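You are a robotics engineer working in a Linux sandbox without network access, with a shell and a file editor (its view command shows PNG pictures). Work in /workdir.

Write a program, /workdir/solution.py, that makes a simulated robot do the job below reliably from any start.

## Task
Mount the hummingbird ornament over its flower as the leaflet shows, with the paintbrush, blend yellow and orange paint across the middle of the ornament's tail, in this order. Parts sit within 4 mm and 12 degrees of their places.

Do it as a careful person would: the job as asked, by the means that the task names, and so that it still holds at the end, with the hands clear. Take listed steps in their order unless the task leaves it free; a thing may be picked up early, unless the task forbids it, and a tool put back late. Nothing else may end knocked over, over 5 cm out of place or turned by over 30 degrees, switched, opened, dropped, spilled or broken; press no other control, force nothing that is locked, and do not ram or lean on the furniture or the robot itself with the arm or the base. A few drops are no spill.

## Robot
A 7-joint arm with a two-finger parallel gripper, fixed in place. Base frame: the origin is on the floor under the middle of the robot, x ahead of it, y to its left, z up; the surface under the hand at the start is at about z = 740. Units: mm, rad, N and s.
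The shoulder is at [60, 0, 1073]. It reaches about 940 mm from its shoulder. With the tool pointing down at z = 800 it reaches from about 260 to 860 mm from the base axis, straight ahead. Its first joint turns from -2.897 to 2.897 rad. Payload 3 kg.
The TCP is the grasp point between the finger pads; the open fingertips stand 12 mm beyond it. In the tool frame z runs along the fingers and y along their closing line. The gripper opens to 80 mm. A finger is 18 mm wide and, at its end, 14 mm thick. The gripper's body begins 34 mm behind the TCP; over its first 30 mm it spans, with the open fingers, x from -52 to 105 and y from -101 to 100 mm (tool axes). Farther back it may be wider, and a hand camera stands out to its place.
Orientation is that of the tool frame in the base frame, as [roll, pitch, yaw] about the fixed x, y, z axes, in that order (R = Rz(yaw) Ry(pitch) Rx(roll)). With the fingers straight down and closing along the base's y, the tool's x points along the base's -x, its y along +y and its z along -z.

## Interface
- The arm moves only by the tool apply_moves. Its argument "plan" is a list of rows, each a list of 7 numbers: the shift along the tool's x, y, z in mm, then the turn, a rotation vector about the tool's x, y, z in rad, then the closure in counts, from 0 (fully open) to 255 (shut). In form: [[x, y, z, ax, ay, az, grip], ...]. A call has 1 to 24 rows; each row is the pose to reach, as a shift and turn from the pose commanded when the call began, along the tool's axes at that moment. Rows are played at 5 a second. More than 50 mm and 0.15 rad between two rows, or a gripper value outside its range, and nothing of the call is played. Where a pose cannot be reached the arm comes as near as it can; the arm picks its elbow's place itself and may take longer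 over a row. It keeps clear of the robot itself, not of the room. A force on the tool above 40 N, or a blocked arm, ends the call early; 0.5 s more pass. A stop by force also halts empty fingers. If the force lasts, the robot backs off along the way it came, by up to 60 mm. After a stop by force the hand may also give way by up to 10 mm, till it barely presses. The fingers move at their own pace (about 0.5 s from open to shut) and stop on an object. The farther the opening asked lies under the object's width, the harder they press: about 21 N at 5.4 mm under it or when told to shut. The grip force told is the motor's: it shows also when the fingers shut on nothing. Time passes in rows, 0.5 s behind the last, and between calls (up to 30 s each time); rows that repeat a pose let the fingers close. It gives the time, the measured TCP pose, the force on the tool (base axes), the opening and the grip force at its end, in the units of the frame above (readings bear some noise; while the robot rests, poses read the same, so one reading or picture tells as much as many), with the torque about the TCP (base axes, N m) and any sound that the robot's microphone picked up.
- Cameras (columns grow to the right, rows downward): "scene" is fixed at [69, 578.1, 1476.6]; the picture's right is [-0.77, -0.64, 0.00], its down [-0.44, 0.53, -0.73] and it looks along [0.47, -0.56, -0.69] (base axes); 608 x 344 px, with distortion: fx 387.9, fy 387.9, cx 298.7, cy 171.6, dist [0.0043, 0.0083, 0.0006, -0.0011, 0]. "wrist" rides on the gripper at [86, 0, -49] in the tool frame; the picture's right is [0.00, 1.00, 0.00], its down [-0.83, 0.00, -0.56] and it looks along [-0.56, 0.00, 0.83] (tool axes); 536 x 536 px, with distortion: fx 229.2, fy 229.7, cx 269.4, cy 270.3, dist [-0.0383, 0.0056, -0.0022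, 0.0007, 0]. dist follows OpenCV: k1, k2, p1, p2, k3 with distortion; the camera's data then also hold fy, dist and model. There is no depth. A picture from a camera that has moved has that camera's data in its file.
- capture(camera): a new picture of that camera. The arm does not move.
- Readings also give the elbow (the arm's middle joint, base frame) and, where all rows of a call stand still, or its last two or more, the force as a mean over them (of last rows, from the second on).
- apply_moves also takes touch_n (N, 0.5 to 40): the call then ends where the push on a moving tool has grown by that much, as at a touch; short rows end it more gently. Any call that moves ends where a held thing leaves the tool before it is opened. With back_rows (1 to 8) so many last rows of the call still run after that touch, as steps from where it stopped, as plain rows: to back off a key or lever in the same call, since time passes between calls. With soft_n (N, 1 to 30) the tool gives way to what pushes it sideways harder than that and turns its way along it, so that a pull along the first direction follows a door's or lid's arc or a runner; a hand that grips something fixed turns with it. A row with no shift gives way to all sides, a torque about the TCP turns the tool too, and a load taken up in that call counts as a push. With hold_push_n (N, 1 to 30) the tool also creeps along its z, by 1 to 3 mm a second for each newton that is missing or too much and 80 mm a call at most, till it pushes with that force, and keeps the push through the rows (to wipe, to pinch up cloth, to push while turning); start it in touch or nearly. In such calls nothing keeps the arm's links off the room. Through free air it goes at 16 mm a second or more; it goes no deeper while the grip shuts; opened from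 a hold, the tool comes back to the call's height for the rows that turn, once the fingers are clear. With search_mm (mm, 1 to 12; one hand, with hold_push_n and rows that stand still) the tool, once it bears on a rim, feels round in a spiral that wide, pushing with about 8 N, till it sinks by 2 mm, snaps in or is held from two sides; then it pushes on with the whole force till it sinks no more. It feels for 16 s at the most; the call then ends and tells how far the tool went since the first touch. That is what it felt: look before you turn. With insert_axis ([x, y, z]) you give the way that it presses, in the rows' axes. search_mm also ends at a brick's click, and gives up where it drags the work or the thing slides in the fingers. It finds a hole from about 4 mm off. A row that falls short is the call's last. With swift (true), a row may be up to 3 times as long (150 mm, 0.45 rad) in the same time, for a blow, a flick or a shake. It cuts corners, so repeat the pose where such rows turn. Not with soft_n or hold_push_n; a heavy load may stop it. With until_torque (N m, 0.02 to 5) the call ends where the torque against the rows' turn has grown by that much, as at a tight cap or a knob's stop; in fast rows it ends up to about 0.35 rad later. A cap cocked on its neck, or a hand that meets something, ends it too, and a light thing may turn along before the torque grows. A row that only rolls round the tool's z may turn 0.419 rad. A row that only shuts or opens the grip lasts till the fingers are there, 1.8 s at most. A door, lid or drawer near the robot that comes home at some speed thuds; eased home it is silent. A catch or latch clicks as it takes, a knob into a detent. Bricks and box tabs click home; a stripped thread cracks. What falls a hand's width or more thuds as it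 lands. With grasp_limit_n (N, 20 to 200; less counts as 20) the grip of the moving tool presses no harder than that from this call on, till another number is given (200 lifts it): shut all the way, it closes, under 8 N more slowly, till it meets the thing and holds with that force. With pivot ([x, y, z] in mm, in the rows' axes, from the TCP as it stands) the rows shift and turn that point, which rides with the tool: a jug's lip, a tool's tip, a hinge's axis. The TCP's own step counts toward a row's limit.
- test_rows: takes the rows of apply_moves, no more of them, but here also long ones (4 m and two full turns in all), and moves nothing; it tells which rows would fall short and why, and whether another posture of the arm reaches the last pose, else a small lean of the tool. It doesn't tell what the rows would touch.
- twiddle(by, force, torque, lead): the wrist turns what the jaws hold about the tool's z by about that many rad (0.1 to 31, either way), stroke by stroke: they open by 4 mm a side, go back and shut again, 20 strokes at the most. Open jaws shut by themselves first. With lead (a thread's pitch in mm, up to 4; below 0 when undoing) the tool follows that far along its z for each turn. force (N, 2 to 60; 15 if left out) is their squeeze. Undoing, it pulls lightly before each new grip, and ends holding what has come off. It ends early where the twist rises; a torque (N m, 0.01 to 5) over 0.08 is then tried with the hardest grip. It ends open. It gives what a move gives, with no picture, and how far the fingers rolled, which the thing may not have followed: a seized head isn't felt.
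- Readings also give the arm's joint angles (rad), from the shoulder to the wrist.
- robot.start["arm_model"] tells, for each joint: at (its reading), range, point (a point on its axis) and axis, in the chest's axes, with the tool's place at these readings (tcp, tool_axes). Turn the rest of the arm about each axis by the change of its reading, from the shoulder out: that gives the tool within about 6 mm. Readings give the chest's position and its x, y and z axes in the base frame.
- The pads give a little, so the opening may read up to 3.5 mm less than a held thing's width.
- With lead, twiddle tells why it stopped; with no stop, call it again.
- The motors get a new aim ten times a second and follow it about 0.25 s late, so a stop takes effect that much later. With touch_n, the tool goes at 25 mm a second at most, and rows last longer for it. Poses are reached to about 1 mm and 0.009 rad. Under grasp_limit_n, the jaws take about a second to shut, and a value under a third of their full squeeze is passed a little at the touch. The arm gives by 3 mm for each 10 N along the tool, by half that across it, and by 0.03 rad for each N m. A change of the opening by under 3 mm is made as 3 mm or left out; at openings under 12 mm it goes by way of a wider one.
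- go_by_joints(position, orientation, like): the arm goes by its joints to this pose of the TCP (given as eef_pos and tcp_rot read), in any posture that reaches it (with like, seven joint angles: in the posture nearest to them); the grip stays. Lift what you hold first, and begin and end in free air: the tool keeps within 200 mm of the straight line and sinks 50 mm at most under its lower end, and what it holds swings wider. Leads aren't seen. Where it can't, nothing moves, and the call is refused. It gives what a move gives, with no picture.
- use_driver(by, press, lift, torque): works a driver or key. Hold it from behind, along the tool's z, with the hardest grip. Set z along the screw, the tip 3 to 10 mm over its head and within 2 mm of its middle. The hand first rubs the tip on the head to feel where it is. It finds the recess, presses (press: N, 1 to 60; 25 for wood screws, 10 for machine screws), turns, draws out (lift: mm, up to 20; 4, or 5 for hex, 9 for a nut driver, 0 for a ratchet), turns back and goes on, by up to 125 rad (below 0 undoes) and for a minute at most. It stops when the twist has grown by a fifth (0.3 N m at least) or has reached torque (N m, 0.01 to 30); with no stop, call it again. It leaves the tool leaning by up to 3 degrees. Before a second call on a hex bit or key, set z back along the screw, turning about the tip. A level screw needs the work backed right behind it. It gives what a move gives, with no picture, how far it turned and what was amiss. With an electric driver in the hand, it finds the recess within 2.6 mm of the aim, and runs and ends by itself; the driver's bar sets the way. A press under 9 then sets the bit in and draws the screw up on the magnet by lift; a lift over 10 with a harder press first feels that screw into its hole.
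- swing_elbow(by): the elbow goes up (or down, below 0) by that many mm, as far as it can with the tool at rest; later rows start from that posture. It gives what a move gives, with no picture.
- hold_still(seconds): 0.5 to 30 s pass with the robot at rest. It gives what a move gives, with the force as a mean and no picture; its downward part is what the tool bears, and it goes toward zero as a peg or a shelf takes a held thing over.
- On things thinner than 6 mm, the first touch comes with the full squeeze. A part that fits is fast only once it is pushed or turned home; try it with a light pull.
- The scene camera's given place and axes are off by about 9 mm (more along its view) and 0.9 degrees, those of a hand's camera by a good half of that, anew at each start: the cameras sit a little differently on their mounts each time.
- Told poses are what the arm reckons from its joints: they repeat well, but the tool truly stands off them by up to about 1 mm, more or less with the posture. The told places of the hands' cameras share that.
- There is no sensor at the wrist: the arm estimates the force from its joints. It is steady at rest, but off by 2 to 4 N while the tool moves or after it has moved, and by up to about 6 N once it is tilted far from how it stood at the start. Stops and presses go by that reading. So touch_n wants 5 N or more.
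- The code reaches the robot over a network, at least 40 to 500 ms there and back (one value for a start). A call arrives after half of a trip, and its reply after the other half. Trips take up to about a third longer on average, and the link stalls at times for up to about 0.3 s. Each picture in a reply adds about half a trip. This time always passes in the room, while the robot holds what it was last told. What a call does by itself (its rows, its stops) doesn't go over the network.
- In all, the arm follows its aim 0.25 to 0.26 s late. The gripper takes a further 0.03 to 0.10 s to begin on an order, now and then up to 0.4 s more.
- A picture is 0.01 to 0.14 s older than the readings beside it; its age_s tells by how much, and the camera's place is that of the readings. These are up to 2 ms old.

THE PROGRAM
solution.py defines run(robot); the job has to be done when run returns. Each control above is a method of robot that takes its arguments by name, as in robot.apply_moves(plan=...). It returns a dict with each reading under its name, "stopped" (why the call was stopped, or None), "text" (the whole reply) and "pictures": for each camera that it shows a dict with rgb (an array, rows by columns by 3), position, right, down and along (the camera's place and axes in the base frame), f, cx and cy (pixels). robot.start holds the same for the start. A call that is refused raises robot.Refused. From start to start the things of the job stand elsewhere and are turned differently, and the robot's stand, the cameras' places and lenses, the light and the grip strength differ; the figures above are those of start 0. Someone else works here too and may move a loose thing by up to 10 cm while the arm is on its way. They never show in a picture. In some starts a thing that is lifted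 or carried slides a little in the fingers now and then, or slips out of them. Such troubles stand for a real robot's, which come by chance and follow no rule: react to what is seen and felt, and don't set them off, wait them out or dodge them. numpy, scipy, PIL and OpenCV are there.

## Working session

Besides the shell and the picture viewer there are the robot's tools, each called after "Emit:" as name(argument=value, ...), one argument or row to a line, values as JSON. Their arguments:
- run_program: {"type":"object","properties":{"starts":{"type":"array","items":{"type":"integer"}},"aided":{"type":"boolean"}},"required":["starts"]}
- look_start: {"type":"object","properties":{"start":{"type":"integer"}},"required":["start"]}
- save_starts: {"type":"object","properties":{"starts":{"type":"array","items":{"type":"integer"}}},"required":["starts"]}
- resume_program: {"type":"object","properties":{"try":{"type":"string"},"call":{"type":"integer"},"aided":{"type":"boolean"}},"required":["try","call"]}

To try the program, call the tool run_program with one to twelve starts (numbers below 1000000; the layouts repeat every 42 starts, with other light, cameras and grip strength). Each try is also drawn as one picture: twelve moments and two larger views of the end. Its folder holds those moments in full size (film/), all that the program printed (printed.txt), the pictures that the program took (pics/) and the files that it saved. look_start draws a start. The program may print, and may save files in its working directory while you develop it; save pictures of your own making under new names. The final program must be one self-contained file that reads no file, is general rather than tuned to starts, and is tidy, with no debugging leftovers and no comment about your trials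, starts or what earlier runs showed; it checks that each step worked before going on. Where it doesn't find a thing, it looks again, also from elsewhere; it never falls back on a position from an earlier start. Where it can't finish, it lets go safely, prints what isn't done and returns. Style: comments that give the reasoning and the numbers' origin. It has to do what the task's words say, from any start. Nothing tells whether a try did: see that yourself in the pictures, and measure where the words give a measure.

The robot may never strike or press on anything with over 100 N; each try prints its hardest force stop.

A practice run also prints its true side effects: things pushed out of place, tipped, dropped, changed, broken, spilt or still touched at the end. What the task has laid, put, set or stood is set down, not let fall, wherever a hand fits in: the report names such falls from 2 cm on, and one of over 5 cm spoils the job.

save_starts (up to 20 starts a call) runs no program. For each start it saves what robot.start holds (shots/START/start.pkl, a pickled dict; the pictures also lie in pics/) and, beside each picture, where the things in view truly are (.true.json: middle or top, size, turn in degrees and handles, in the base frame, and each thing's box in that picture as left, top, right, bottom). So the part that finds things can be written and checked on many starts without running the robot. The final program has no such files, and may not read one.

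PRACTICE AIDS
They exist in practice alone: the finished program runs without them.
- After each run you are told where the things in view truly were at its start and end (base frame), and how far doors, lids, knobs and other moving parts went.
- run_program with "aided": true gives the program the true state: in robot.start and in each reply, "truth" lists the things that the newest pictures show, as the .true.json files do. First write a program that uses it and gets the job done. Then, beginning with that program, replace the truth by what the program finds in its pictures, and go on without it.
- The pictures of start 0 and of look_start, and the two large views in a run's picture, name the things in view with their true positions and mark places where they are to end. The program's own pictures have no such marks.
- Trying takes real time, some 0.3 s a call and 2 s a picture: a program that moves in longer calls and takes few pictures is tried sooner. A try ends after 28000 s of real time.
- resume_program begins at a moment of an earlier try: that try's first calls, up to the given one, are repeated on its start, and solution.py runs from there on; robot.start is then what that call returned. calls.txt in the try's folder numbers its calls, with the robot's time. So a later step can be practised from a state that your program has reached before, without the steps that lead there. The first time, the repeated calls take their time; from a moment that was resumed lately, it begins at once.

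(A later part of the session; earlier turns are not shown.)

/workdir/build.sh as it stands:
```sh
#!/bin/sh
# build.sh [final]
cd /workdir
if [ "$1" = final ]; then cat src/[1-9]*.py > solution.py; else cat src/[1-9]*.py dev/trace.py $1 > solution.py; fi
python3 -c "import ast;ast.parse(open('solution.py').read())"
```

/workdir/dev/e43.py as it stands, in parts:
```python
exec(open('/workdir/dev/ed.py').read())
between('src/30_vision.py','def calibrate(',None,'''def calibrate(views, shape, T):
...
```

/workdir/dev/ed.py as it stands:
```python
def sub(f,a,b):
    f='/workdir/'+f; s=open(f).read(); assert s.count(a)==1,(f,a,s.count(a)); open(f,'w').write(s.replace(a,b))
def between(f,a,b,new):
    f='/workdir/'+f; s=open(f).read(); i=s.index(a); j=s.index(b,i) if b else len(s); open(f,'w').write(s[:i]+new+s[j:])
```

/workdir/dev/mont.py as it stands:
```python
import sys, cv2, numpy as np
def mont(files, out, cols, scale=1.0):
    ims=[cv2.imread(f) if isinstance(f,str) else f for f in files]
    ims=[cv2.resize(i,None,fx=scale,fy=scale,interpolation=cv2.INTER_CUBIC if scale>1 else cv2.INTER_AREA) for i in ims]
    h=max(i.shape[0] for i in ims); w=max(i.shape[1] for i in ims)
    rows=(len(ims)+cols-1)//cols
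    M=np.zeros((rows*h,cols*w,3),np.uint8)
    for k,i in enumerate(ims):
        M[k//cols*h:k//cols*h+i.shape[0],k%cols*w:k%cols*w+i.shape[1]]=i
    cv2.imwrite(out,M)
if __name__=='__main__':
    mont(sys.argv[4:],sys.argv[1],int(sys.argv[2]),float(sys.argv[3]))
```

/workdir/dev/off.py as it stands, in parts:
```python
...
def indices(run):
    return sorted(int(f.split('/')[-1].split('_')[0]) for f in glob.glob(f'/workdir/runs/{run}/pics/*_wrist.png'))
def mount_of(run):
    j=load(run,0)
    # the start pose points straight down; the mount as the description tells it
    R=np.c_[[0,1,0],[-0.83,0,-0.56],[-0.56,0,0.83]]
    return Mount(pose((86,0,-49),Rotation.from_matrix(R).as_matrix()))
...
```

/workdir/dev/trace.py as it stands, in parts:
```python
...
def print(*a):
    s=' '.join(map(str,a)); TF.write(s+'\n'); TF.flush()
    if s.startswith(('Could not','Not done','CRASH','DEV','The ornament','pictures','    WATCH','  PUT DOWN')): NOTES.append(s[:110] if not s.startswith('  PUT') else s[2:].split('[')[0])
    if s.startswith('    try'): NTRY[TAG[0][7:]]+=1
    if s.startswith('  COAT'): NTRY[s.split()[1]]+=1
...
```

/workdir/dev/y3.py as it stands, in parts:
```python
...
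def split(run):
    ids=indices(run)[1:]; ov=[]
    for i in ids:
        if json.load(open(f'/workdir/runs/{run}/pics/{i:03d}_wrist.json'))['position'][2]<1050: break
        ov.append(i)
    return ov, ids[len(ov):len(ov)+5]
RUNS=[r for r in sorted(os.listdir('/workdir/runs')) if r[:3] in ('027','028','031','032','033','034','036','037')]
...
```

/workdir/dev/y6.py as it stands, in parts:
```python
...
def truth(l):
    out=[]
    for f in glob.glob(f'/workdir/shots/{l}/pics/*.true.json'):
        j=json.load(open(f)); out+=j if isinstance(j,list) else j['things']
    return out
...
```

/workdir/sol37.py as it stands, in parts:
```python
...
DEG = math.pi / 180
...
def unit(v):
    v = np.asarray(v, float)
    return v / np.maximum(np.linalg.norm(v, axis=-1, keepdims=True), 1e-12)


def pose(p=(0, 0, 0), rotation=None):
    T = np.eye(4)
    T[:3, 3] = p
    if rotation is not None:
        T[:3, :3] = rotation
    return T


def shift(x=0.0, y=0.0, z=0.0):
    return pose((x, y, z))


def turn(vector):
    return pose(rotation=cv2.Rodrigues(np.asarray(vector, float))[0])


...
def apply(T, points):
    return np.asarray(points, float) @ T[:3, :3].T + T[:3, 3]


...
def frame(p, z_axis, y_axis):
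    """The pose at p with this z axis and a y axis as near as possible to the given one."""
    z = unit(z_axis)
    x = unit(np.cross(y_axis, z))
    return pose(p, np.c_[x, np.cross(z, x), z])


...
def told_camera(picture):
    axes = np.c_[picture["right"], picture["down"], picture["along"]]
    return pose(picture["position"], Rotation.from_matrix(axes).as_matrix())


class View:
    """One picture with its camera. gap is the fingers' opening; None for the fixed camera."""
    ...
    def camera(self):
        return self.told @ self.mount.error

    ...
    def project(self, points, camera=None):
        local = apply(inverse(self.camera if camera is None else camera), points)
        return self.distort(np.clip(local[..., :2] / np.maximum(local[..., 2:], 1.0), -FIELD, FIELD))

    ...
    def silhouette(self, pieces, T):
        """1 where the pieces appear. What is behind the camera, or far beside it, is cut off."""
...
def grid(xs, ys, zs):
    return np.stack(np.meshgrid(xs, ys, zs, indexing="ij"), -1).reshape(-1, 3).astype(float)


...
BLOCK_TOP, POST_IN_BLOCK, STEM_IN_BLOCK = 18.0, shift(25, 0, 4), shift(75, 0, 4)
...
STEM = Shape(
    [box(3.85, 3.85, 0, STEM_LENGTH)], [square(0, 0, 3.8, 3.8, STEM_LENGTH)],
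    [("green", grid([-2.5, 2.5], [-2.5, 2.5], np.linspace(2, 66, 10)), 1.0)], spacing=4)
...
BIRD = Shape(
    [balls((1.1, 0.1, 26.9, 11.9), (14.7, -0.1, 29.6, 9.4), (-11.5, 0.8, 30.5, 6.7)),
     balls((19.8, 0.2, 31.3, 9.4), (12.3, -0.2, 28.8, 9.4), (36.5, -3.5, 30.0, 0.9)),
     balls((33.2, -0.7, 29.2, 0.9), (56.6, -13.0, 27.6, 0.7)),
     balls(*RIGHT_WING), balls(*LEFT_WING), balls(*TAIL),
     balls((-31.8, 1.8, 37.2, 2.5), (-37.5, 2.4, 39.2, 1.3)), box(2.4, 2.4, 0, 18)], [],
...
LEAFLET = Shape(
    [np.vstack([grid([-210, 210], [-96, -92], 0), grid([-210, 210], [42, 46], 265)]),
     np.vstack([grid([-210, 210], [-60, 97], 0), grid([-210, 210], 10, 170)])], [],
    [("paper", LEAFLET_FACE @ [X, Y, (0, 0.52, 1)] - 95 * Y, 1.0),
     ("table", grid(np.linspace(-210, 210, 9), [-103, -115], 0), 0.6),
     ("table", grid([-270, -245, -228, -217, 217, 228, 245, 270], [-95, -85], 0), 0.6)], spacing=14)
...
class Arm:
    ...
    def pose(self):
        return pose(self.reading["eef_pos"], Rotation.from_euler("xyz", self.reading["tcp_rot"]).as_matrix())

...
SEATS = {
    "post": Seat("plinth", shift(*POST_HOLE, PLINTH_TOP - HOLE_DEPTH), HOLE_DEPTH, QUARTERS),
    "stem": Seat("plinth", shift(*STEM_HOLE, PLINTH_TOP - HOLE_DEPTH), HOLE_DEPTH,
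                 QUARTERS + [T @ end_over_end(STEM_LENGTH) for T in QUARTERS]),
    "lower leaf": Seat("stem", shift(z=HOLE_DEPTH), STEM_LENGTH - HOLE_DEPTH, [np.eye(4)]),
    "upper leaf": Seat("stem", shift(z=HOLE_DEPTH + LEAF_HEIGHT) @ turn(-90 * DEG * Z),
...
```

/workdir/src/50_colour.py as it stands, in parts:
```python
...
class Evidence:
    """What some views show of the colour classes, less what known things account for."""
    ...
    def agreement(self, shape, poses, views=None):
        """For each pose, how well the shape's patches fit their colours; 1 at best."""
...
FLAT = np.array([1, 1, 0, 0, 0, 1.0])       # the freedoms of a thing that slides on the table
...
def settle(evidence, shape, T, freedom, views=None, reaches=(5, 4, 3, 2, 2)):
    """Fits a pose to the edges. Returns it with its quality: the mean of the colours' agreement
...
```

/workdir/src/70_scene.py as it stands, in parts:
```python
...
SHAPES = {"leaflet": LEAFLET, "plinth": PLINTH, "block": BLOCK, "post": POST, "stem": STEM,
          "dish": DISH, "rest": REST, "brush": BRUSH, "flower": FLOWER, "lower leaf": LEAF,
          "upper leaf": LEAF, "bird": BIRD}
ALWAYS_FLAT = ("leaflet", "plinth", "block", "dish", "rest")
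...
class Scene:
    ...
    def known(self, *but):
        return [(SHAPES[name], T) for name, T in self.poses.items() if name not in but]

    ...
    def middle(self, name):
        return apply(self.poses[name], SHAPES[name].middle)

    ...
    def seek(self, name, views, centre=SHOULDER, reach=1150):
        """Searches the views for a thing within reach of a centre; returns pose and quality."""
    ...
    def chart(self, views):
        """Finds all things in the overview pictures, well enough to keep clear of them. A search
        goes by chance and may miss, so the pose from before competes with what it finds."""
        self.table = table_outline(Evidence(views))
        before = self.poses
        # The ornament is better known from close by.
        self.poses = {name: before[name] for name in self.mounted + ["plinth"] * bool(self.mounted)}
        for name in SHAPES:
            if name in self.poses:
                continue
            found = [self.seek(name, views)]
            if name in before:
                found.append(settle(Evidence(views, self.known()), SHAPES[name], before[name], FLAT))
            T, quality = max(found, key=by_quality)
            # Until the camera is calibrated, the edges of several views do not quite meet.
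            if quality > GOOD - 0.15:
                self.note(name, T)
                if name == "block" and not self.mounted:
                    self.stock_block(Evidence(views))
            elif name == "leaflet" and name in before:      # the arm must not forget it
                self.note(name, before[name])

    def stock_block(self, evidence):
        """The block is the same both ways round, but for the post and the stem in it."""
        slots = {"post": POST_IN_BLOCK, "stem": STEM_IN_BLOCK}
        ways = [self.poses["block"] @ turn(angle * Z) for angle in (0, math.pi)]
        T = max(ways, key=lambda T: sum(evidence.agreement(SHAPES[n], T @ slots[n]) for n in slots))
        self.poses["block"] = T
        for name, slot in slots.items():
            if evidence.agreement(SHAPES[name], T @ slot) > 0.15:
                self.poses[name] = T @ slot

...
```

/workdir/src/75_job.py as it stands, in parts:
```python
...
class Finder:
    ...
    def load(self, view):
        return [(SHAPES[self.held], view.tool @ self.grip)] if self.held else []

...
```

```bash
cd /workdir/dev && cat > y7.py <<'E'
from y6 import *
from mont import mont
run='036_start427'
e,T,L2=pickle.load(open(f'/workdir/dev/cal/{run}.pkl','rb'))
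ov,cl=split(run); m=mount_of(run)
views=[View(load(run,i),m,80.) for i in ov]; close=[View(load(run,i),m,80.) for i in cl]
sc=Scene(told_camera(load(run,0,'scene'))[:3,3]); sc.chart(views)
print({n:sc.middle(n).round().tolist() for n in sc.poses})
b=dict(sc.poses)
m.error,m.calibrated=e,True
sc.chart(views+close)
print({n:sc.middle(n).round().tolist() for n in sc.poses})
ev=Evidence(views+close)
for a in (0,math.pi):
    B=sc.poses['block']@turn(a*Z)
    print([round(float(ev.agreement(SHAPES[n],B@s)),2) for n,s in (('post',POST_IN_BLOCK),('stem',STEM_IN_BLOCK))])
print([(x['name'],x['centre']) for x in truth(7) if 'centre' in x and x['name'] in ('flower stem','oak post','drying block')])
print(settle(Evidence(views+close,sc.known('stem')),STEM,b['stem'],FLAT)[1], settle(Evidence(views+close,sc.known('stem')),STEM,sc.poses['stem'],FLAT)[1])
ims=[]
for v in views+close:
    im=v.rgb[...,::-1].copy()
    for n,col in (('stem',(0,0,255)),):
        for TT,c in ((b[n],(0,255,255)),(sc.poses[n],(0,0,255))):
            for p in v.project(apply(TT,STEM.patches[0][1][::4])): cv2.circle(im,tuple(int(x) for x in p),1,c,-1)
    ims.append(im)
mont(ims[:8],'/tmp/m.png',4,0.75)
E
python y7.py
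```

```text
{'leaflet': [877.0, 2.0, 872.0], 'plinth': [652.0, 82.0, 750.0], 'block': [727.0, 350.0, 749.0], 'post': [733.0, 326.0, 789.0], 'stem': [745.0, 277.0, 778.0], 'dish': [645.0, -101.0, 744.0], 'rest': [619.0, -228.0, 750.0], 'brush': [517.0, 66.0, 749.0], 'flower': [426.0, 159.0, 755.0], 'lower leaf': [625.0, 267.0, 746.0], 'upper leaf': [447.0, 452.0, 746.0], 'bird': [705.0, 456.0, 773.0]}
{'leaflet': [882.0, -3.0, 872.0], 'plinth': [658.0, 81.0, 750.0], 'block': [723.0, 344.0, 749.0], 'post': [726.0, 319.0, 789.0], 'stem': [466.0, 440.0, 753.0], 'dish': [646.0, -104.0, 744.0], 'rest': [618.0, -231.0, 750.0], 'brush': [522.0, 67.0, 745.0], 'flower': [431.0, 160.0, 755.0], 'lower leaf': [631.0, 267.0, 746.0], 'upper leaf': [456.0, 453.0, 746.0], 'bird': [718.0, 455.0, 773.0]}
[0.52, 0.03]
[0.18, 0.0]
[('oak post', [738.0, 325.0, 789.0]), ('flower stem', [750.0, 276.0, 778.0]), ('drying block', [732.0, 349.0, 749.0]), ('oak post', [738.0, 325.0, 789.0]), ('flower stem', [750.0, 276.0, 778.0]), ('drying block', [732.0, 349.0, 749.0])]
0.3439547836514237 0.4330536636863225
```

View /tmp/m.png

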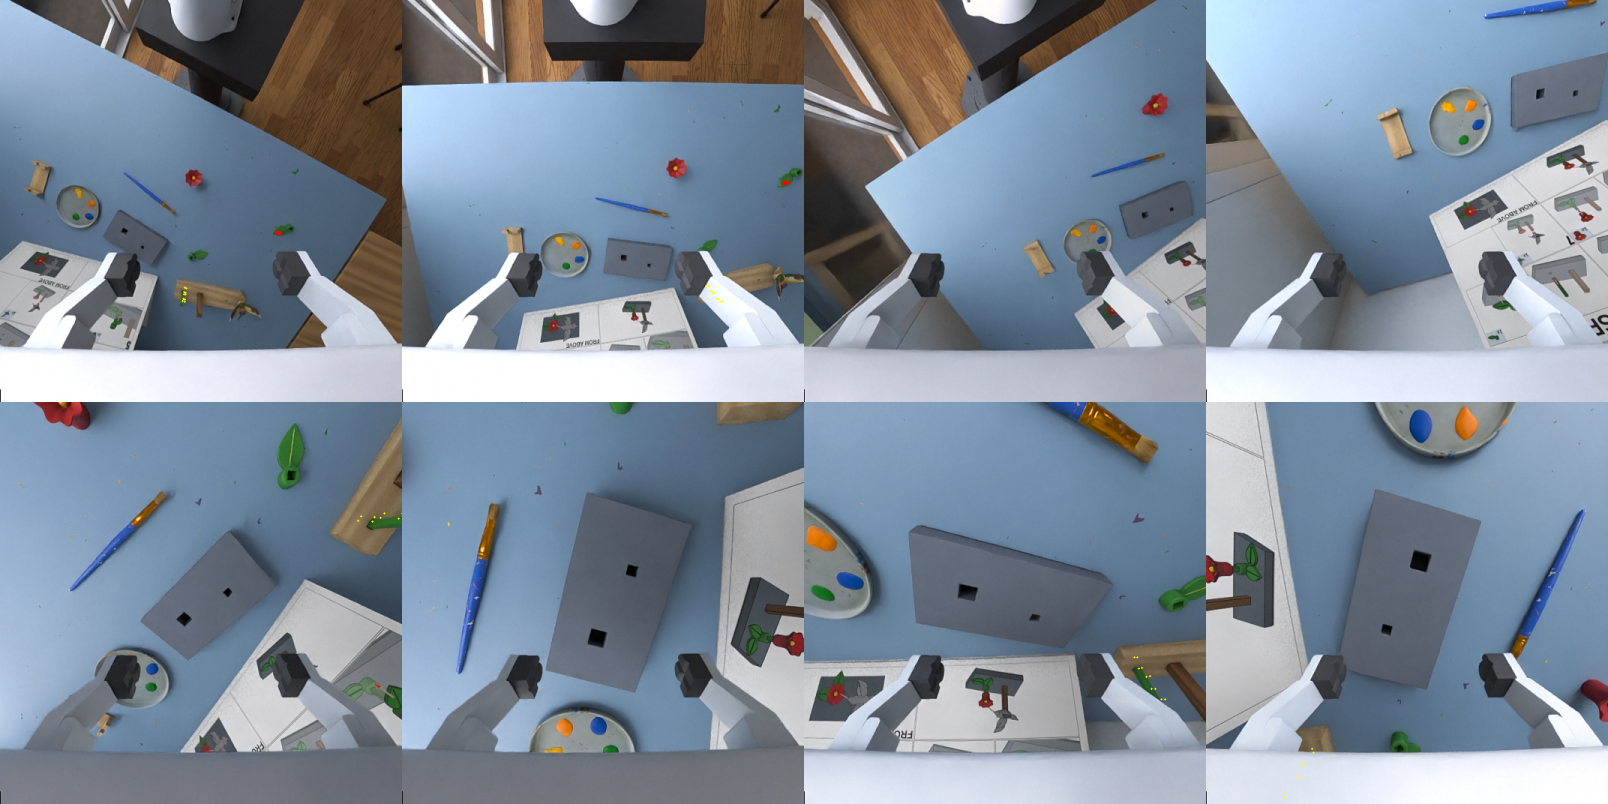

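```bash
cd /workdir && python - <<'E'
exec(open('dev/ed.py').read())
sub('src/70_scene.py','''        for name, slot in slots.items():
            if evidence.agreement(SHAPES[name], T @ slot) > 0.15:
''','''        errors = [pose(step) for step in grid(*[range(-8, 9, 4)] * 2, 0)]       # of the block's pose
        for name, slot in slots.items():
            if evidence.agreement(SHAPES[name], errors @ T @ slot).max() > 0.25:
''')
E
./build.sh final; cat > dev/tails.py <<'E'
"""tails.py RUNNO start:x,y,yaw ... (true middle and turn of the bird) -> /tmp/t.png"""
from off import *
from mont import mont
ims=[]
for a in sys.argv[2:]:
    st,r=a.split(':'); x,y,yaw=map(float,r.split(','))
    run=f'{sys.argv[1]}_start{st}'; m=mount_of(run)
    B=shift(x,y,849)@turn(yaw*DEG*Z)@pose(-BIRD.middle)
    tail=apply(B,(-24,0,36)); n=apply(B,(-24+3,0,46))-tail; n=unit(n)
    ids=indices(run); cands=[]
    for i in ids[-9:]:
        v=View(load(run,i),m,40.); eye=v.camera[:3,3]; p=v.project(tail); d=np.linalg.norm(eye-tail)
        if (p>25).all() and p[0]<510 and p[1]<440 and unit(eye-tail)@n>0.2: cands.append((i,v,p,d,unit(eye-tail)@n))
    last=sorted(cands,key=lambda c:-c[4]/c[3]**2)[:3]
    for i,v,p,d,c in sorted(last,key=lambda c:c[0]):
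        r=32*230/d
        M=np.array([[130/r,0,130-p[0]*130/r],[0,130/r,130-p[1]*130/r]])
        im=cv2.warpAffine(v.rgb[...,::-1].copy(),M,(260,260),flags=cv2.INTER_CUBIC)
        cv2.putText(im,f'{st} p{i}/{ids[-1]}',(3,14),0,0.5,(255,255,255),1); ims.append(im)
    ims+=[np.zeros((260,260,3),np.uint8)]*(3-len(last))
mont(ims,'/tmp/t.png',6)
E
cd dev && python y7.py | sed -n 2p && python tails.py 037 1260:627,41,-92 1270:541,96,-10 1275:511,94,170 1280:674,109,-174 1285:496,57,174 1290:616,145,-4 1295:638,18,-106
```

```text
{'leaflet': [882.0, -3.0, 872.0], 'plinth': [658.0, 81.0, 750.0], 'block': [723.0, 344.0, 749.0], 'post': [726.0, 319.0, 789.0], 'stem': [732.0, 269.0, 778.0], 'dish': [646.0, -104.0, 744.0], 'rest': [618.0, -231.0, 750.0], 'brush': [522.0, 67.0, 745.0], 'flower': [431.0, 160.0, 755.0], 'lower leaf': [631.0, 267.0, 746.0], 'upper leaf': [456.0, 453.0, 746.0], 'bird': [718.0, 454.0, 773.0]}
```

View /tmp/t.png

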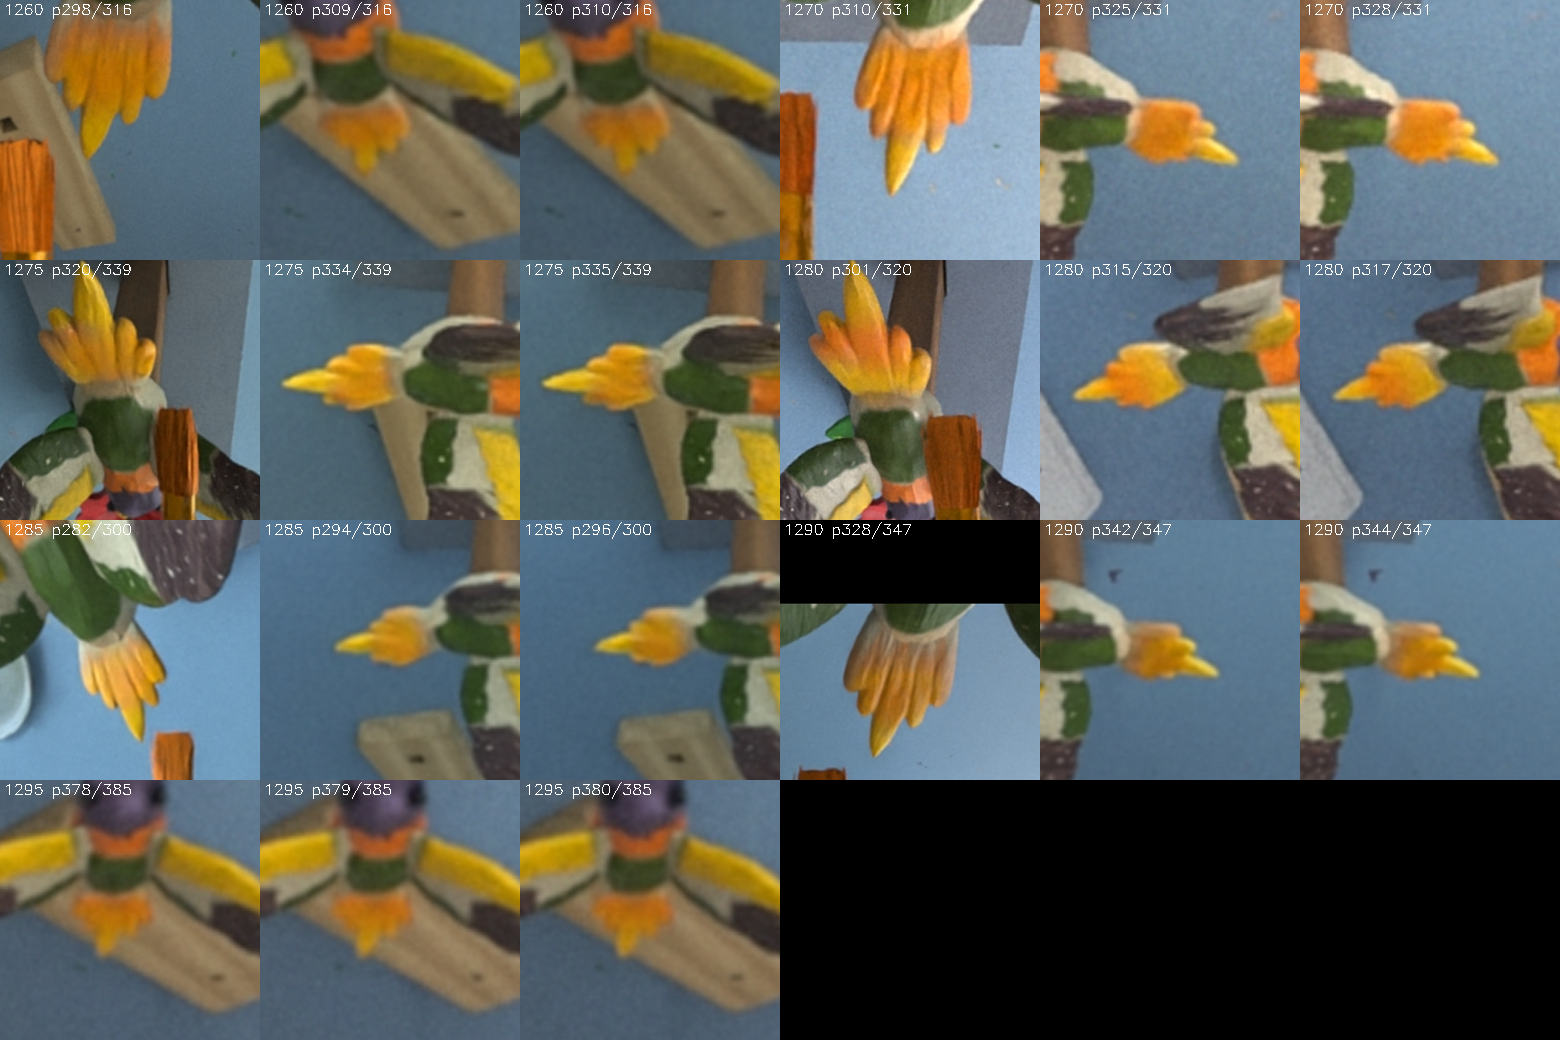

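```bash
cd /workdir && cat > dev/chk.py <<'E'
"""Reads lines 'start px,py,pyaw post x,y | leaf lo x,y,yaw | leaf up x,y,yaw | flower x,y | bird x,y,yaw' and prints the offsets in the plinth's frame."""
import sys, math
NOM=[('post',-35,5,None),('lower',51,-8,0),('upper',31,-28,-90),('flower',31,-8,None),('bird',-27,7,0)]
for l in sys.stdin:
    w=l.split()
    if not w: continue
    px,py,pa=map(float,w[1].split(',')); c,s=math.cos(math.radians(pa)),math.sin(math.radians(pa)); out=[]
    for (n,x,y,a),t in zip(NOM,w[2:]):
        v=list(map(float,t.split(','))); dx,dy=v[0]-px,v[1]-py
        out.append(f'{n} {math.hypot(c*dx+s*dy-x,-s*dx+c*dy-y):.1f}'+(f'/{(v[2]-pa-a+180)%360-180:.0f}°' if a is not None else ''))
    print(w[0],'  '.join(out))
E
python dev/chk.py <<'E'
1260 620,14,-92 626,49 610,-37,-92 590,-16,178 611,-16 627,41,-92
1270 566,85,-10 533,96 615,68,-10 591,50,-100 595,71 541,96,-10
1275 486,106,170 519,95 436,123,170 461,141,80 457,120 511,94,170
1280 646,113,-174 681,112 594,115,-174 612,139,96 615,118 674,109,-174
1285 470,67,174 503,58 419,80,175 442,99,84 440,79 496,57,174
1290 642,135,-5 608,143 694,123,-5 671,103,-95 672,124 616,145,-4
1295 624,-6,-105 638,26 603,-54,-105 588,-28,165 608,-34 638,18,-106
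E
cat src/85_paint.py
```

```text
1260 post 0.3  lower 0.4/0°  upper 0.9/0°  flower 0.7  bird 1.0/0°
1270 post 0.6  lower 0.3/0°  upper 2.1/0°  flower 0.8  bird 0.7/0°
1275 post 0.6  lower 1.2/0°  upper 2.1/0°  flower 0.8  bird 0.6/0°
1280 post 0.5  lower 0.8/0°  upper 1.4/0°  flower 0.7  bird 0.4/0°
1285 post 1.3  lower 1.2/1°  upper 0.9/0°  flower 0.8  bird 0.2/0°
1290 post 0.4  lower 1.9/0°  upper 1.5/0°  flower 0.4  bird 0.7/1°
1295 post 0.5  lower 0.8/0°  upper 1.2/0°  flower 0.3  bird 0.4/-1°


# ---------------------------------------------------------------------------------------------
# Painting. A stroke takes 1 to 2 N, less than the arm can feel. But at that force the brush
# pivots between the pads, or the post leans in its hole. So the brush is pressed past the surface
# by more than any error, and still cannot press any harder.
# ---------------------------------------------------------------------------------------------

# A face has z as its normal. That of the tail lies in its middle, with x towards the body.
TAIL_FACE = shift(-25.5, 1, 36.5) @ turn(18 * DEG * Y)
DISH_FLOOR = 2.4
BRISTLES, BRISTLE_RADIUS = BRUSH_TIP - 4.7 * X, 3.5     # they touch things like a ball of this size
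LEAD = 2.8      # their point lays the paint this far ahead of where they touch
HANDLE = Shape([rings((-89.2, 4), (60, 4), sides=8)[:, [2, 0, 1]]])
PRESS = 3.6     # up to 2.5 mm are taken up by the give of pads and bird; the rest covers the errors
# The tail is a fan 21 mm wide whose middle third is 9 mm long; paint spreads 1.5 mm round a
# stroke, with a soft edge of 2 mm more. The strokes lie side by side and follow the feathers,
# since strokes from side to side would twist the bird on its peg. They run towards the tip: leant
# that way, the post comes back by the bird's weight, leant forward it would stay so.
# The outer feathers are shorter. Yellow leads at the tip's end and orange at the body's, and in
# between the two are mixed.
LANES = (0, -3, 3, -6, 6, -8.5, 8.5)
STROKES = {colour: np.array([((end + 7.2, 0.93 * y), (end + 0.04 * y * y, y)) for y in LANES])
           for colour, end in [("yellow", -4.3), ("orange", -3.7)]}
# The hue, (green - blue) / (red - blue), is the same in glare and shade. The bare tail has about
# 0.47. A coat of yellow raises it, and one of orange on the yellow lowers it, by so much.
HUE_STEPS = {"yellow": 0.2, "orange": -0.15}

# attitude: the brush's. aside: the hand's step from touching the face to seeing it past the brush.
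Setup = collections.namedtuple("Setup", "face attitude aside")


def ahead_of(setup):
    """The way along the face that the brush points."""
    return unit((setup.attitude[:3, 0] @ setup.face[:3, :3])[:2])


def slant_of(setup):
    return angle_between(setup.attitude[:3, 0], setup.face[:3, 2]) - 90 * DEG


def dipping_cost(setup):
    return 3 * abs(slant_of(setup) - 35 * DEG)


def stroking_cost(setup):
    """Best is a brush that points at the body and is drawn. One that points at the tip has to be
    pushed, and to stand steeper, so that its ferrule clears the bird's back. What pivots or points
    across the feathers twists the bird."""
    along, across = ahead_of(setup)
    cost = dipping_cost(setup) if along > 0 else 2.5 + 8 * abs(slant_of(setup) - 54 * DEG)
    pivots_across = abs(setup.attitude[:3, 2] @ setup.face[:3, 1])
    return cost + 1.5 * abs(across) + 3 * pivots_across + 10 * (abs(across) > 0.7)


def hues(view, colour, face, hidden_by):
    """The hues at eight spots along each of a colour's strokes, [spot, lane], a little in from
    the tail's edge. Bare or painted, the tail is warm in colour; spots that are not give nan."""
    starts, ends = np.swapaxes(STROKES[colour] * (0.9, 0.88), 0, 1)
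    spots = apply(face, np.linspace(starts, ends, 8) @ [X, Y]).reshape(-1, 3)
    red, green, blue = sample(view.image, view.project(spots)).T
    seen = in_sight(view, spots, hidden_by) & (sample(colour_map(view, "warm"), view.project(spots)) > 0.5)
    return np.where(seen, (green - blue) / np.maximum(red - blue, 10), np.nan).reshape(8, -1)


class Painter(Assembler):
    def __init__(self, robot):
        super().__init__(robot)
        self.brush_home = None
        self.painted = []
        self.hues_before = {}

    def brush_at(self, setup, point=(0, 0)):
        """The tool's pose with the brush just touching a face, for painting a point of it."""
        touch = apply(setup.face, (*(point - LEAD * ahead_of(setup)), BRISTLE_RADIUS))
        return pose(touch) @ setup.attitude @ shift(*-BRISTLES) @ inverse(rolled(self.grip, -Y))

    def step_aside(self, setup, room):
        """The step to a free place for seeing a face, or None. It goes up, to one side till the
        brush hides nothing, and as far forward as keeps the face off the picture's edge, which is
        50 degrees from its middle."""
        T, forward, options = self.brush_at(setup), unit(setup.attitude[:3, 0] * (1, 1, 0)), []
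        field = apply(setup.face, grid(range(-6, 7, 3), range(-15, 16, 3), 0))
        for far, high, side in itertools.product((0, 8, 16), (18, 26), (15, -15, 22, -22)):
            step = far * forward + high * Z + side * T[:3, 1]
            camera = pose(step) @ T @ self.arm.mount.told
            off = angle_between(apply(inverse(camera), setup.face[:3, 3]), Z)
            hidden = BRUSH.hides(pose(step) @ T @ self.grip, camera[:3, 3], field).mean()
            least = min(map(room, line(shift(z=18) @ T, pose(step) @ T, 8)))
            if least > 6:
                cost = max(off / DEG, 38) + (far + high + abs(side)) / 8 - min(least, 15) / 4 + 50 * hidden
                options.append((cost, step))
        return min(options, key=by_cost, default=(0, None))[1]

    def hover_over(self, face, cost):
        """Takes the brush to above a face, and returns the setup that suits the cost and the arm best."""
        points, present, options = self.scene.cloud(), posture(self.arm.pose), []
        for yaw, pitch, roll in itertools.product(YAWS, (25, 32, 36, 40, 48, 56), (0, -12, 12)):
            setup = Setup(face, yaw @ turn(pitch * DEG * Y) @ turn(roll * DEG * X), None)
            T = self.brush_at(setup)
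            if slant_of(setup) > 21 * DEG and strain(T) < 10:
                way = 0.0 if present is None else np.abs(posture(T)[0] - present[0]).max()
                options.append((cost(setup) + 2 * strain(T) + abs(roll) / 50 + 0.1 * way, setup, T))
        room = self.room()
        for _, setup, T in sorted(options, key=by_cost):
            # The strokes reach 8 mm to either side.
            if (all(clearance(T @ shift(y=y), self.arm.gap, points, (HANDLE, self.grip)) > 4
                    for y in (0, -8, 8)) and all(room(shift(z=z) @ T) > 8 for z in (18, 29))):
                aside = self.step_aside(setup, room)
                if aside is not None and find_route(self.arm.pose, shift(z=40) @ T, room):
                    self.go(shift(z=40) @ T)
                    return setup._replace(aside=aside)
        raise Regrip("the brush cannot get there as it is held")

    def guide(self, stops):
        """Moves through (pose, step) pairs, and backs off from anything that is felt."""
        if not self.arm.play(through(self.arm.pose, stops), touch_n=10):
            self.arm.slide(shift(z=20) @ self.arm.pose, 4)
            raise Setback("the brush met something")

    def peek(self, setup):
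        """A picture of a face from aside, which also tells how the brush now sits in the fingers."""
        T = self.brush_at(setup)
        self.guide([(shift(z=18) @ T, 5), (pose(setup.aside) @ T, 5)])
        view = self.look()
        self.check_grip(view)
        if not in_sight(view, apply(view.tool @ self.grip, [BRUSH_TIP])).all():
            raise Regrip("the brush has pivoted out of the camera's view")
        return view

    def stroke(self, setup, start, end, depth, gain=0.0):
        """One stroke between two points of a face, going deeper by the gain. It rests a row at both
        ends, as the arm cuts corners. A drawn brush is pressed square to its length, so that its tip
        stays put; a pushed one square to the face, so that it never pulls against the stroke."""
        drawn = (end - start) @ ahead_of(setup) < 0
        out = setup.attitude[:3, 2] if drawn else 0.7 * setup.face[:3, 2]
        self.guide([(pose(-down * out) @ self.brush_at(setup, point), step) for point, down, step in [
            (start, -9, 5), (start, depth, 1.5), (start, depth, 1),
            (end, depth + gain, 1.5), (end, depth + gain, 1), (end, -9, 3)]])

    def dip(self, colour):
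        """Draws the brush through the middle of a puddle, till its bristles show that colour."""
        setup = self.hover_over(self.scene.poses["dish"] @ shift(*PAINTS[colour], DISH_FLOOR), dipping_cost)
        around = grid(range(-18, 19, 2), range(-18, 19, 2), 1)
        seen = Evidence([self.look_aside(self.peek(setup))]).at(colour, apply(setup.face, around))
        if seen.sum() < 30:     # of some 80 points that a puddle covers
            self.find("dish")
            raise Setback(f"the {colour} paint was not where it had been")
        middle = np.average(around, 0, seen)[:2]
        for depth in (2.5, 4, 6):
            self.stroke(setup, middle + 3 * ahead_of(setup), middle, depth)
            view = self.peek(setup)
            bristles = apply(view.tool @ self.grip, grid(range(79, 87), [-0.7, 0, 0.7], 1))
            if sample(colour_map(view, colour), view.project(bristles)).mean() > 0.4:
                return
        raise Setback(f"the brush does not take up the {colour} paint")

    def measure_bird(self):
        """The bird may sit some degrees askew, which moves its tail; so it is seen from two sides."""
        self.confirm_all()
        rump = apply(self.seat_pose("bird"), (-15, 0, 36))
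        views = [self.look_at(rump, 130, tilt, side) for tilt, side in [(10, 0), (45, 90)]]
        T, support = self.sight("bird", views, self.seat_pose("bird"), (1, 1, 1.5, 0.04, 0.04, 0.12),
                                np.diag([2.5, 2.5, 0, 0, 0, 0.1])[[0, 1, 5]])
        if support < 0.5:
            raise Setback("the bird could not be measured")
        self.scene.poses["bird"] = T

    def tail(self):
        return self.scene.poses["bird"] @ TAIL_FACE

    def peek_at_tail(self, colour, setup):
        """The share of a full coat of this colour that each spot has; nan where it is not seen.
        The tail's own tip is yellow, so a bird left leaning must not be taken for a painted one."""
        view = self.peek(setup)
        T, support = self.sight("bird", [view], self.scene.poses["bird"], (0.3, 0.3, 0.3, 0.04, 0.04, 0.06),
                                0.05 * np.eye(6)[3:], self.true_place("post"))
        if support > 0.45 and difference(T @ TAIL_FACE, self.tail())[0] > 1.5:
            self.scene.poses["bird"] = T
        now = hues(view, colour, self.tail(), self.load(view))
        if np.isnan(now).mean() > 0.6:
            self.measure_bird()
            raise Setback("the bird was not where it had been")
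        return (now - self.hues_before.setdefault(colour, now)) / HUE_STEPS[colour]

    def lay_coat(self, colour, repeat):
        """Strokes the lanes that are not seen to be covered, and returns how many stay thin. With
        each repeat they go deeper, longer and, as the tail falls away to its sides, farther out."""
        self.dip(colour)
        setup = self.hover_over(self.tail(), stroking_cost)
        wanting = np.sum(self.peek_at_tail(colour, setup) >= 0.5, axis=0) < 6
        gain = 0.45 + 0.35 * repeat     # the brush stays pivoted, so it only bears while going deeper
        for k, (start, end) in enumerate(STROKES[colour][wanting] * (1 + 0.15 * repeat, 1 + 0.08 * repeat)):
            self.stroke(setup._replace(face=self.tail()), start, end, PRESS + gain * k, gain)
        return np.sum(np.sum(self.peek_at_tail(colour, setup) < 0.5, axis=0) > 2)

    def paint(self, colour):
        if self.held is None:
            self.measure_bird()
            self.find("dish")
            self.fetch("brush", self.painting_use)
        try:
            # A lane that stays thin after a repeat is one seen over the tail's edge.
            covered = any(self.lay_coat(colour, repeat) <= repeat for repeat in range(3))
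        except Regrip:
            self.lay_aside(self.painting_use)
            raise
        if not covered:
            self.measure_bird()
            raise Setback(f"the {colour} paint does not cover the tail")
        self.painted.append(colour)

    def painting_use(self, grasp):
        """Best is a grasp that also serves to put the brush back."""
        return math.inf if grasp.cost >= MOVING_ONLY else min(self.returning_use(grasp), 4.0)

    def returning_use(self, grasp):
        return 0.0 if self.brush_home is None else self.brush_place(grasp)[0]

    def brush_place(self, grasp):
        """The cost of putting the brush back with a grasp, and the pose for it: its own place or,
        if the ornament now keeps the hand from that, one well within 5 cm and 30 degrees of it."""
        points, best = self.scene.cloud("brush"), (math.inf, None)
        changes = [(0, 0, 0), (0, -8, 0), (0, 8, 0), (0, -20, 0), (0, 20, 0), (-20, 0, 0), (20, 0, 0),
                   (0, 0, -15), (0, 0, 15)]
        for (x, y, yaw), z in itertools.product(changes, (0, 6)):
            cost = math.hypot(x, y, yaw) / 8 + z / 5
            T = shift(z=z) @ self.brush_home @ shift(x, y) @ turn(yaw * DEG * Z)
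            if cost < best[0]:
                best = min(best, (cost + pose_cost(T @ grasp.tool, grasp, points, 0.5), T), key=by_cost)
        return best

    def take(self, name, grasp):
        T = self.scene.poses[name]
        super().take(name, grasp)
        if name == "brush" and self.brush_home is None:
            self.brush_home = T

    def mount(self, name):
        if self.held == "brush":
            self.put_brush_back()
            if name == "bird":      # with the hand free, a nudge may do
                return self.confirm(name)
        super().mount(name)

    def put_brush_back(self):
        if self.held is None:
            self.fetch("brush", self.returning_use)
        cost, T = self.brush_place(self.present_grasp())
        if cost == math.inf:
            self.lay_aside(self.returning_use)
            raise Setback("the brush cannot be put back as it is held")
        self.put_down(T)
        self.find("brush")
        distance, angle = difference(self.scene.poses["brush"], self.brush_home)
        if distance > 42 or angle > 25 * DEG:
            raise Setback("the brush has rolled away from its place")
        self.brush_home = None
```

```bash
cd /workdir && python - <<'E'
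exec(open('dev/ed.py').read())
sub('src/70_scene.py','''            elif name == "leaflet" and name in before:      # the arm must not forget it
''','''            elif name in ALWAYS_FLAT and name in before:    # too large to be gone
''')
E
./build.sh final; cat > dev/y8.py <<'E'
from off import *
import pickle,time
run='037_start1265'
m,poses,table=pickle.load(open('/tmp/1265.pkl','rb'))
sc=Scene(told_camera(load(run,0,'scene'))[:3,3]); sc.poses=poses; sc.table=table
for n in ['post','stem','lower leaf','upper leaf','flower']:
    sc.poses[n]=sc.poses[SEATS[n].holder]@SEATS[n].place; sc.mounted.append(n)
print({n:sc.middle(n).round().tolist() for n in sc.poses})
vs=[View(load(run,i),m,40.) for i in (406,408,410,412,414,417,419,421,423)]
t=time.time(); sc.chart(vs); print(time.time()-t)
print({n:sc.middle(n).round().tolist() for n in sc.poses})
T,q=sc.seek('bird',vs); print(apply(T,BIRD.middle).round(),q)
E
cd dev; python y8.py; cd ..; diff sol37.py solution.py; awk 'length>110' solution.py
```

```text
{'leaflet': [786.0, -104.0, 872.0], 'plinth': [599.0, 55.0, 750.0], 'block': [641.0, 268.0, 749.0], 'post': [608.0, 89.0, 789.0], 'stem': [587.0, 25.0, 778.0], 'rest': [570.0, -280.0, 750.0], 'brush': [520.0, -196.0, 754.0], 'flower': [587.0, 25.0, 816.0], 'lower leaf': [585.0, 6.0, 767.0], 'upper leaf': [567.0, 28.0, 780.0]}
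7.907468795776367
{'post': [608.0, 89.0, 789.0], 'stem': [587.0, 25.0, 778.0], 'lower leaf': [585.0, 6.0, 767.0], 'upper leaf': [567.0, 28.0, 780.0], 'flower': [587.0, 25.0, 816.0], 'plinth': [599.0, 55.0, 750.0], 'leaflet': [908.0, 58.0, 872.0], 'block': [641.0, 268.0, 749.0], 'dish': [470.0, -161.0, 744.0], 'rest': [571.0, -280.0, 750.0], 'brush': [520.0, -196.0, 754.0], 'bird': [664.0, 477.0, 758.0]}
[664. 477. 758.] 0.8851018595953803
988a989,990
>         if shape is LEAFLET:    # it is so large and tall that a blob tells its place only roughly
>             poses = np.vstack([pose(step) @ poses for step in grid(*[range(-120, 121, 40)] * 2, 0)])
1376c1378,1379
<         """Finds all things in the overview pictures, well enough to keep clear of them."""
---
>         """Finds all things in the overview pictures, well enough to keep clear of them. A search
>         goes by chance and may miss, so the pose from before competes with what it finds."""
1378c1381,1383
<         self.poses = {}
---
>         before = self.poses
>         # The ornament is better known from close by.
>         self.poses = {name: before[name] for name in self.mounted + ["plinth"] * bool(self.mounted)}
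1382c1387,1390
<             T, quality = self.seek(name, views)
---
>             found = [self.seek(name, views)]
>             if name in before:
>                 found.append(settle(Evidence(views, self.known()), SHAPES[name], before[name], FLAT))
>             T, quality = max(found, key=by_quality)
1386c1394
<                 if name == "block":
---
>                 if name == "block" and not self.mounted:
1387a1396,1397
>             elif name in ALWAYS_FLAT and name in before:    # too large to be gone
>                 self.note(name, before[name])
1394a1405
>         errors = [pose(step) for step in grid(*[range(-8, 9, 4)] * 2, 0)]       # of the block's pose
1396c1407
<             if evidence.agreement(SHAPES[name], T @ slot) > 0.15:
---
>             if evidence.agreement(SHAPES[name], errors @ T @ slot).max() > 0.25:
1669d1679
<         leaflet = scene.poses["leaflet"]
1671d1680
<         scene.poses.setdefault("leaflet", leaflet)
1680c1689,1692
<             T, quality = self.scene.seek(name, self.overview())
---
>             views = self.overview()
>             if self.held is None:
>                 self.scene.chart(views)     # a thing that is not where the chart has it misleads
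>             T, quality = self.scene.seek(name, views)
```

```bash
cd /workdir/dev && cat > y9.py <<'E'
from y3 import *
from mont import mont
for run in RUNS[-8:]:
    e,T,L2=pickle.load(open(f'/workdir/dev/cal/{run}.pkl','rb')); print(run,apply(L2,LEAFLET.middle).round())
run='037_start1265'
m=mount_of(run); e,T,L2=pickle.load(open(f'/workdir/dev/cal/{run}.pkl','rb')); m.error,m.calibrated=e,True
ims=[]
for i in [i for i in indices(run) if 33<=i<=135][:24]:
    v=View(load(run,i),m,40.); im=v.rgb[...,::-1].copy()
    s=v.silhouette(LEAFLET.pieces,L2); cs,_=cv2.findContours(s,cv2.RETR_LIST,cv2.CHAIN_APPROX_NONE); cv2.drawContours(im,cs,-1,(0,0,255),2)
    cv2.putText(im,str(i),(5,40),0,1.4,(0,255,255),3); ims.append(im)
mont(ims,'/tmp/m.png',6,0.5)
E
python y9.py; ls ../runs/037_start1265/film; sed -n 30,110p ../runs/037_start1265/calls.txt | awk '{printf "%s:%s%s ",$1,$2,substr($4,1,1)}'
```

```text
037_start1260 [849. 135. 872.]
037_start1265 [788. 106. 872.]
037_start1270 [846.  80. 872.]
037_start1275 [880. 176. 872.]
037_start1280 [911. 152. 872.]
037_start1285 [819. -46. 872.]
037_start1290 [910.  58. 872.]
037_start1295 [864. -20. 872.]
00_0s.png
01_42s.png
02_119s.png
03_170s.png
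04_245s.png
05_356s.png
06_549s.png
07_765s.png
08_966s.png
09_1135s.png
10_1407s.png
11_1590s.png
30:81.5g 31:81.7c 32:86.6a 33:91.0a 34:91.2c 35:95.2a 36:95.3c 37:97.1a 38:99.8a 39:102.5a 40:102.7c 41:105.0a 42:105.2c 43:107.0a 44:107.2c 45:112.2a 46:114.7a 47:115.8a 48:118.7a 49:119.0c 50:125.3a 51:128.4a 52:128.5c 53:132.2a 54:132.4c 55:137.2a 56:141.9a 57:142.1c 58:145.5a 59:146.5a 60:148.2h 61:150.4a 62:156.1a 63:157.2a 64:157.3c 65:160.8a 66:160.9c 67:164.9a 68:170.4a 69:170.6c 70:174.5a 71:174.7c 72:176.0a 73:178.8a 74:183.6a 75:183.7c 76:185.7a 77:185.8c 78:187.6a 79:187.8c 80:192.8a 81:195.1a 82:196.2a 83:198.8a 84:199.0c 85:205.1a 86:205.2c 87:208.7a 88:208.8c 89:212.6a 90:216.5a 91:216.7c 92:220.7a 93:220.8c 94:222.7a 95:225.4a 96:230.1a 97:230.3c 98:232.2a 99:232.5c 100:234.0a 101:234.1c 102:238.8a 103:244.3a 104:245.4a 105:246.5a 106:249.3a 107:249.5c 108:255.6a 109:257.1a 110:257.2c 
```

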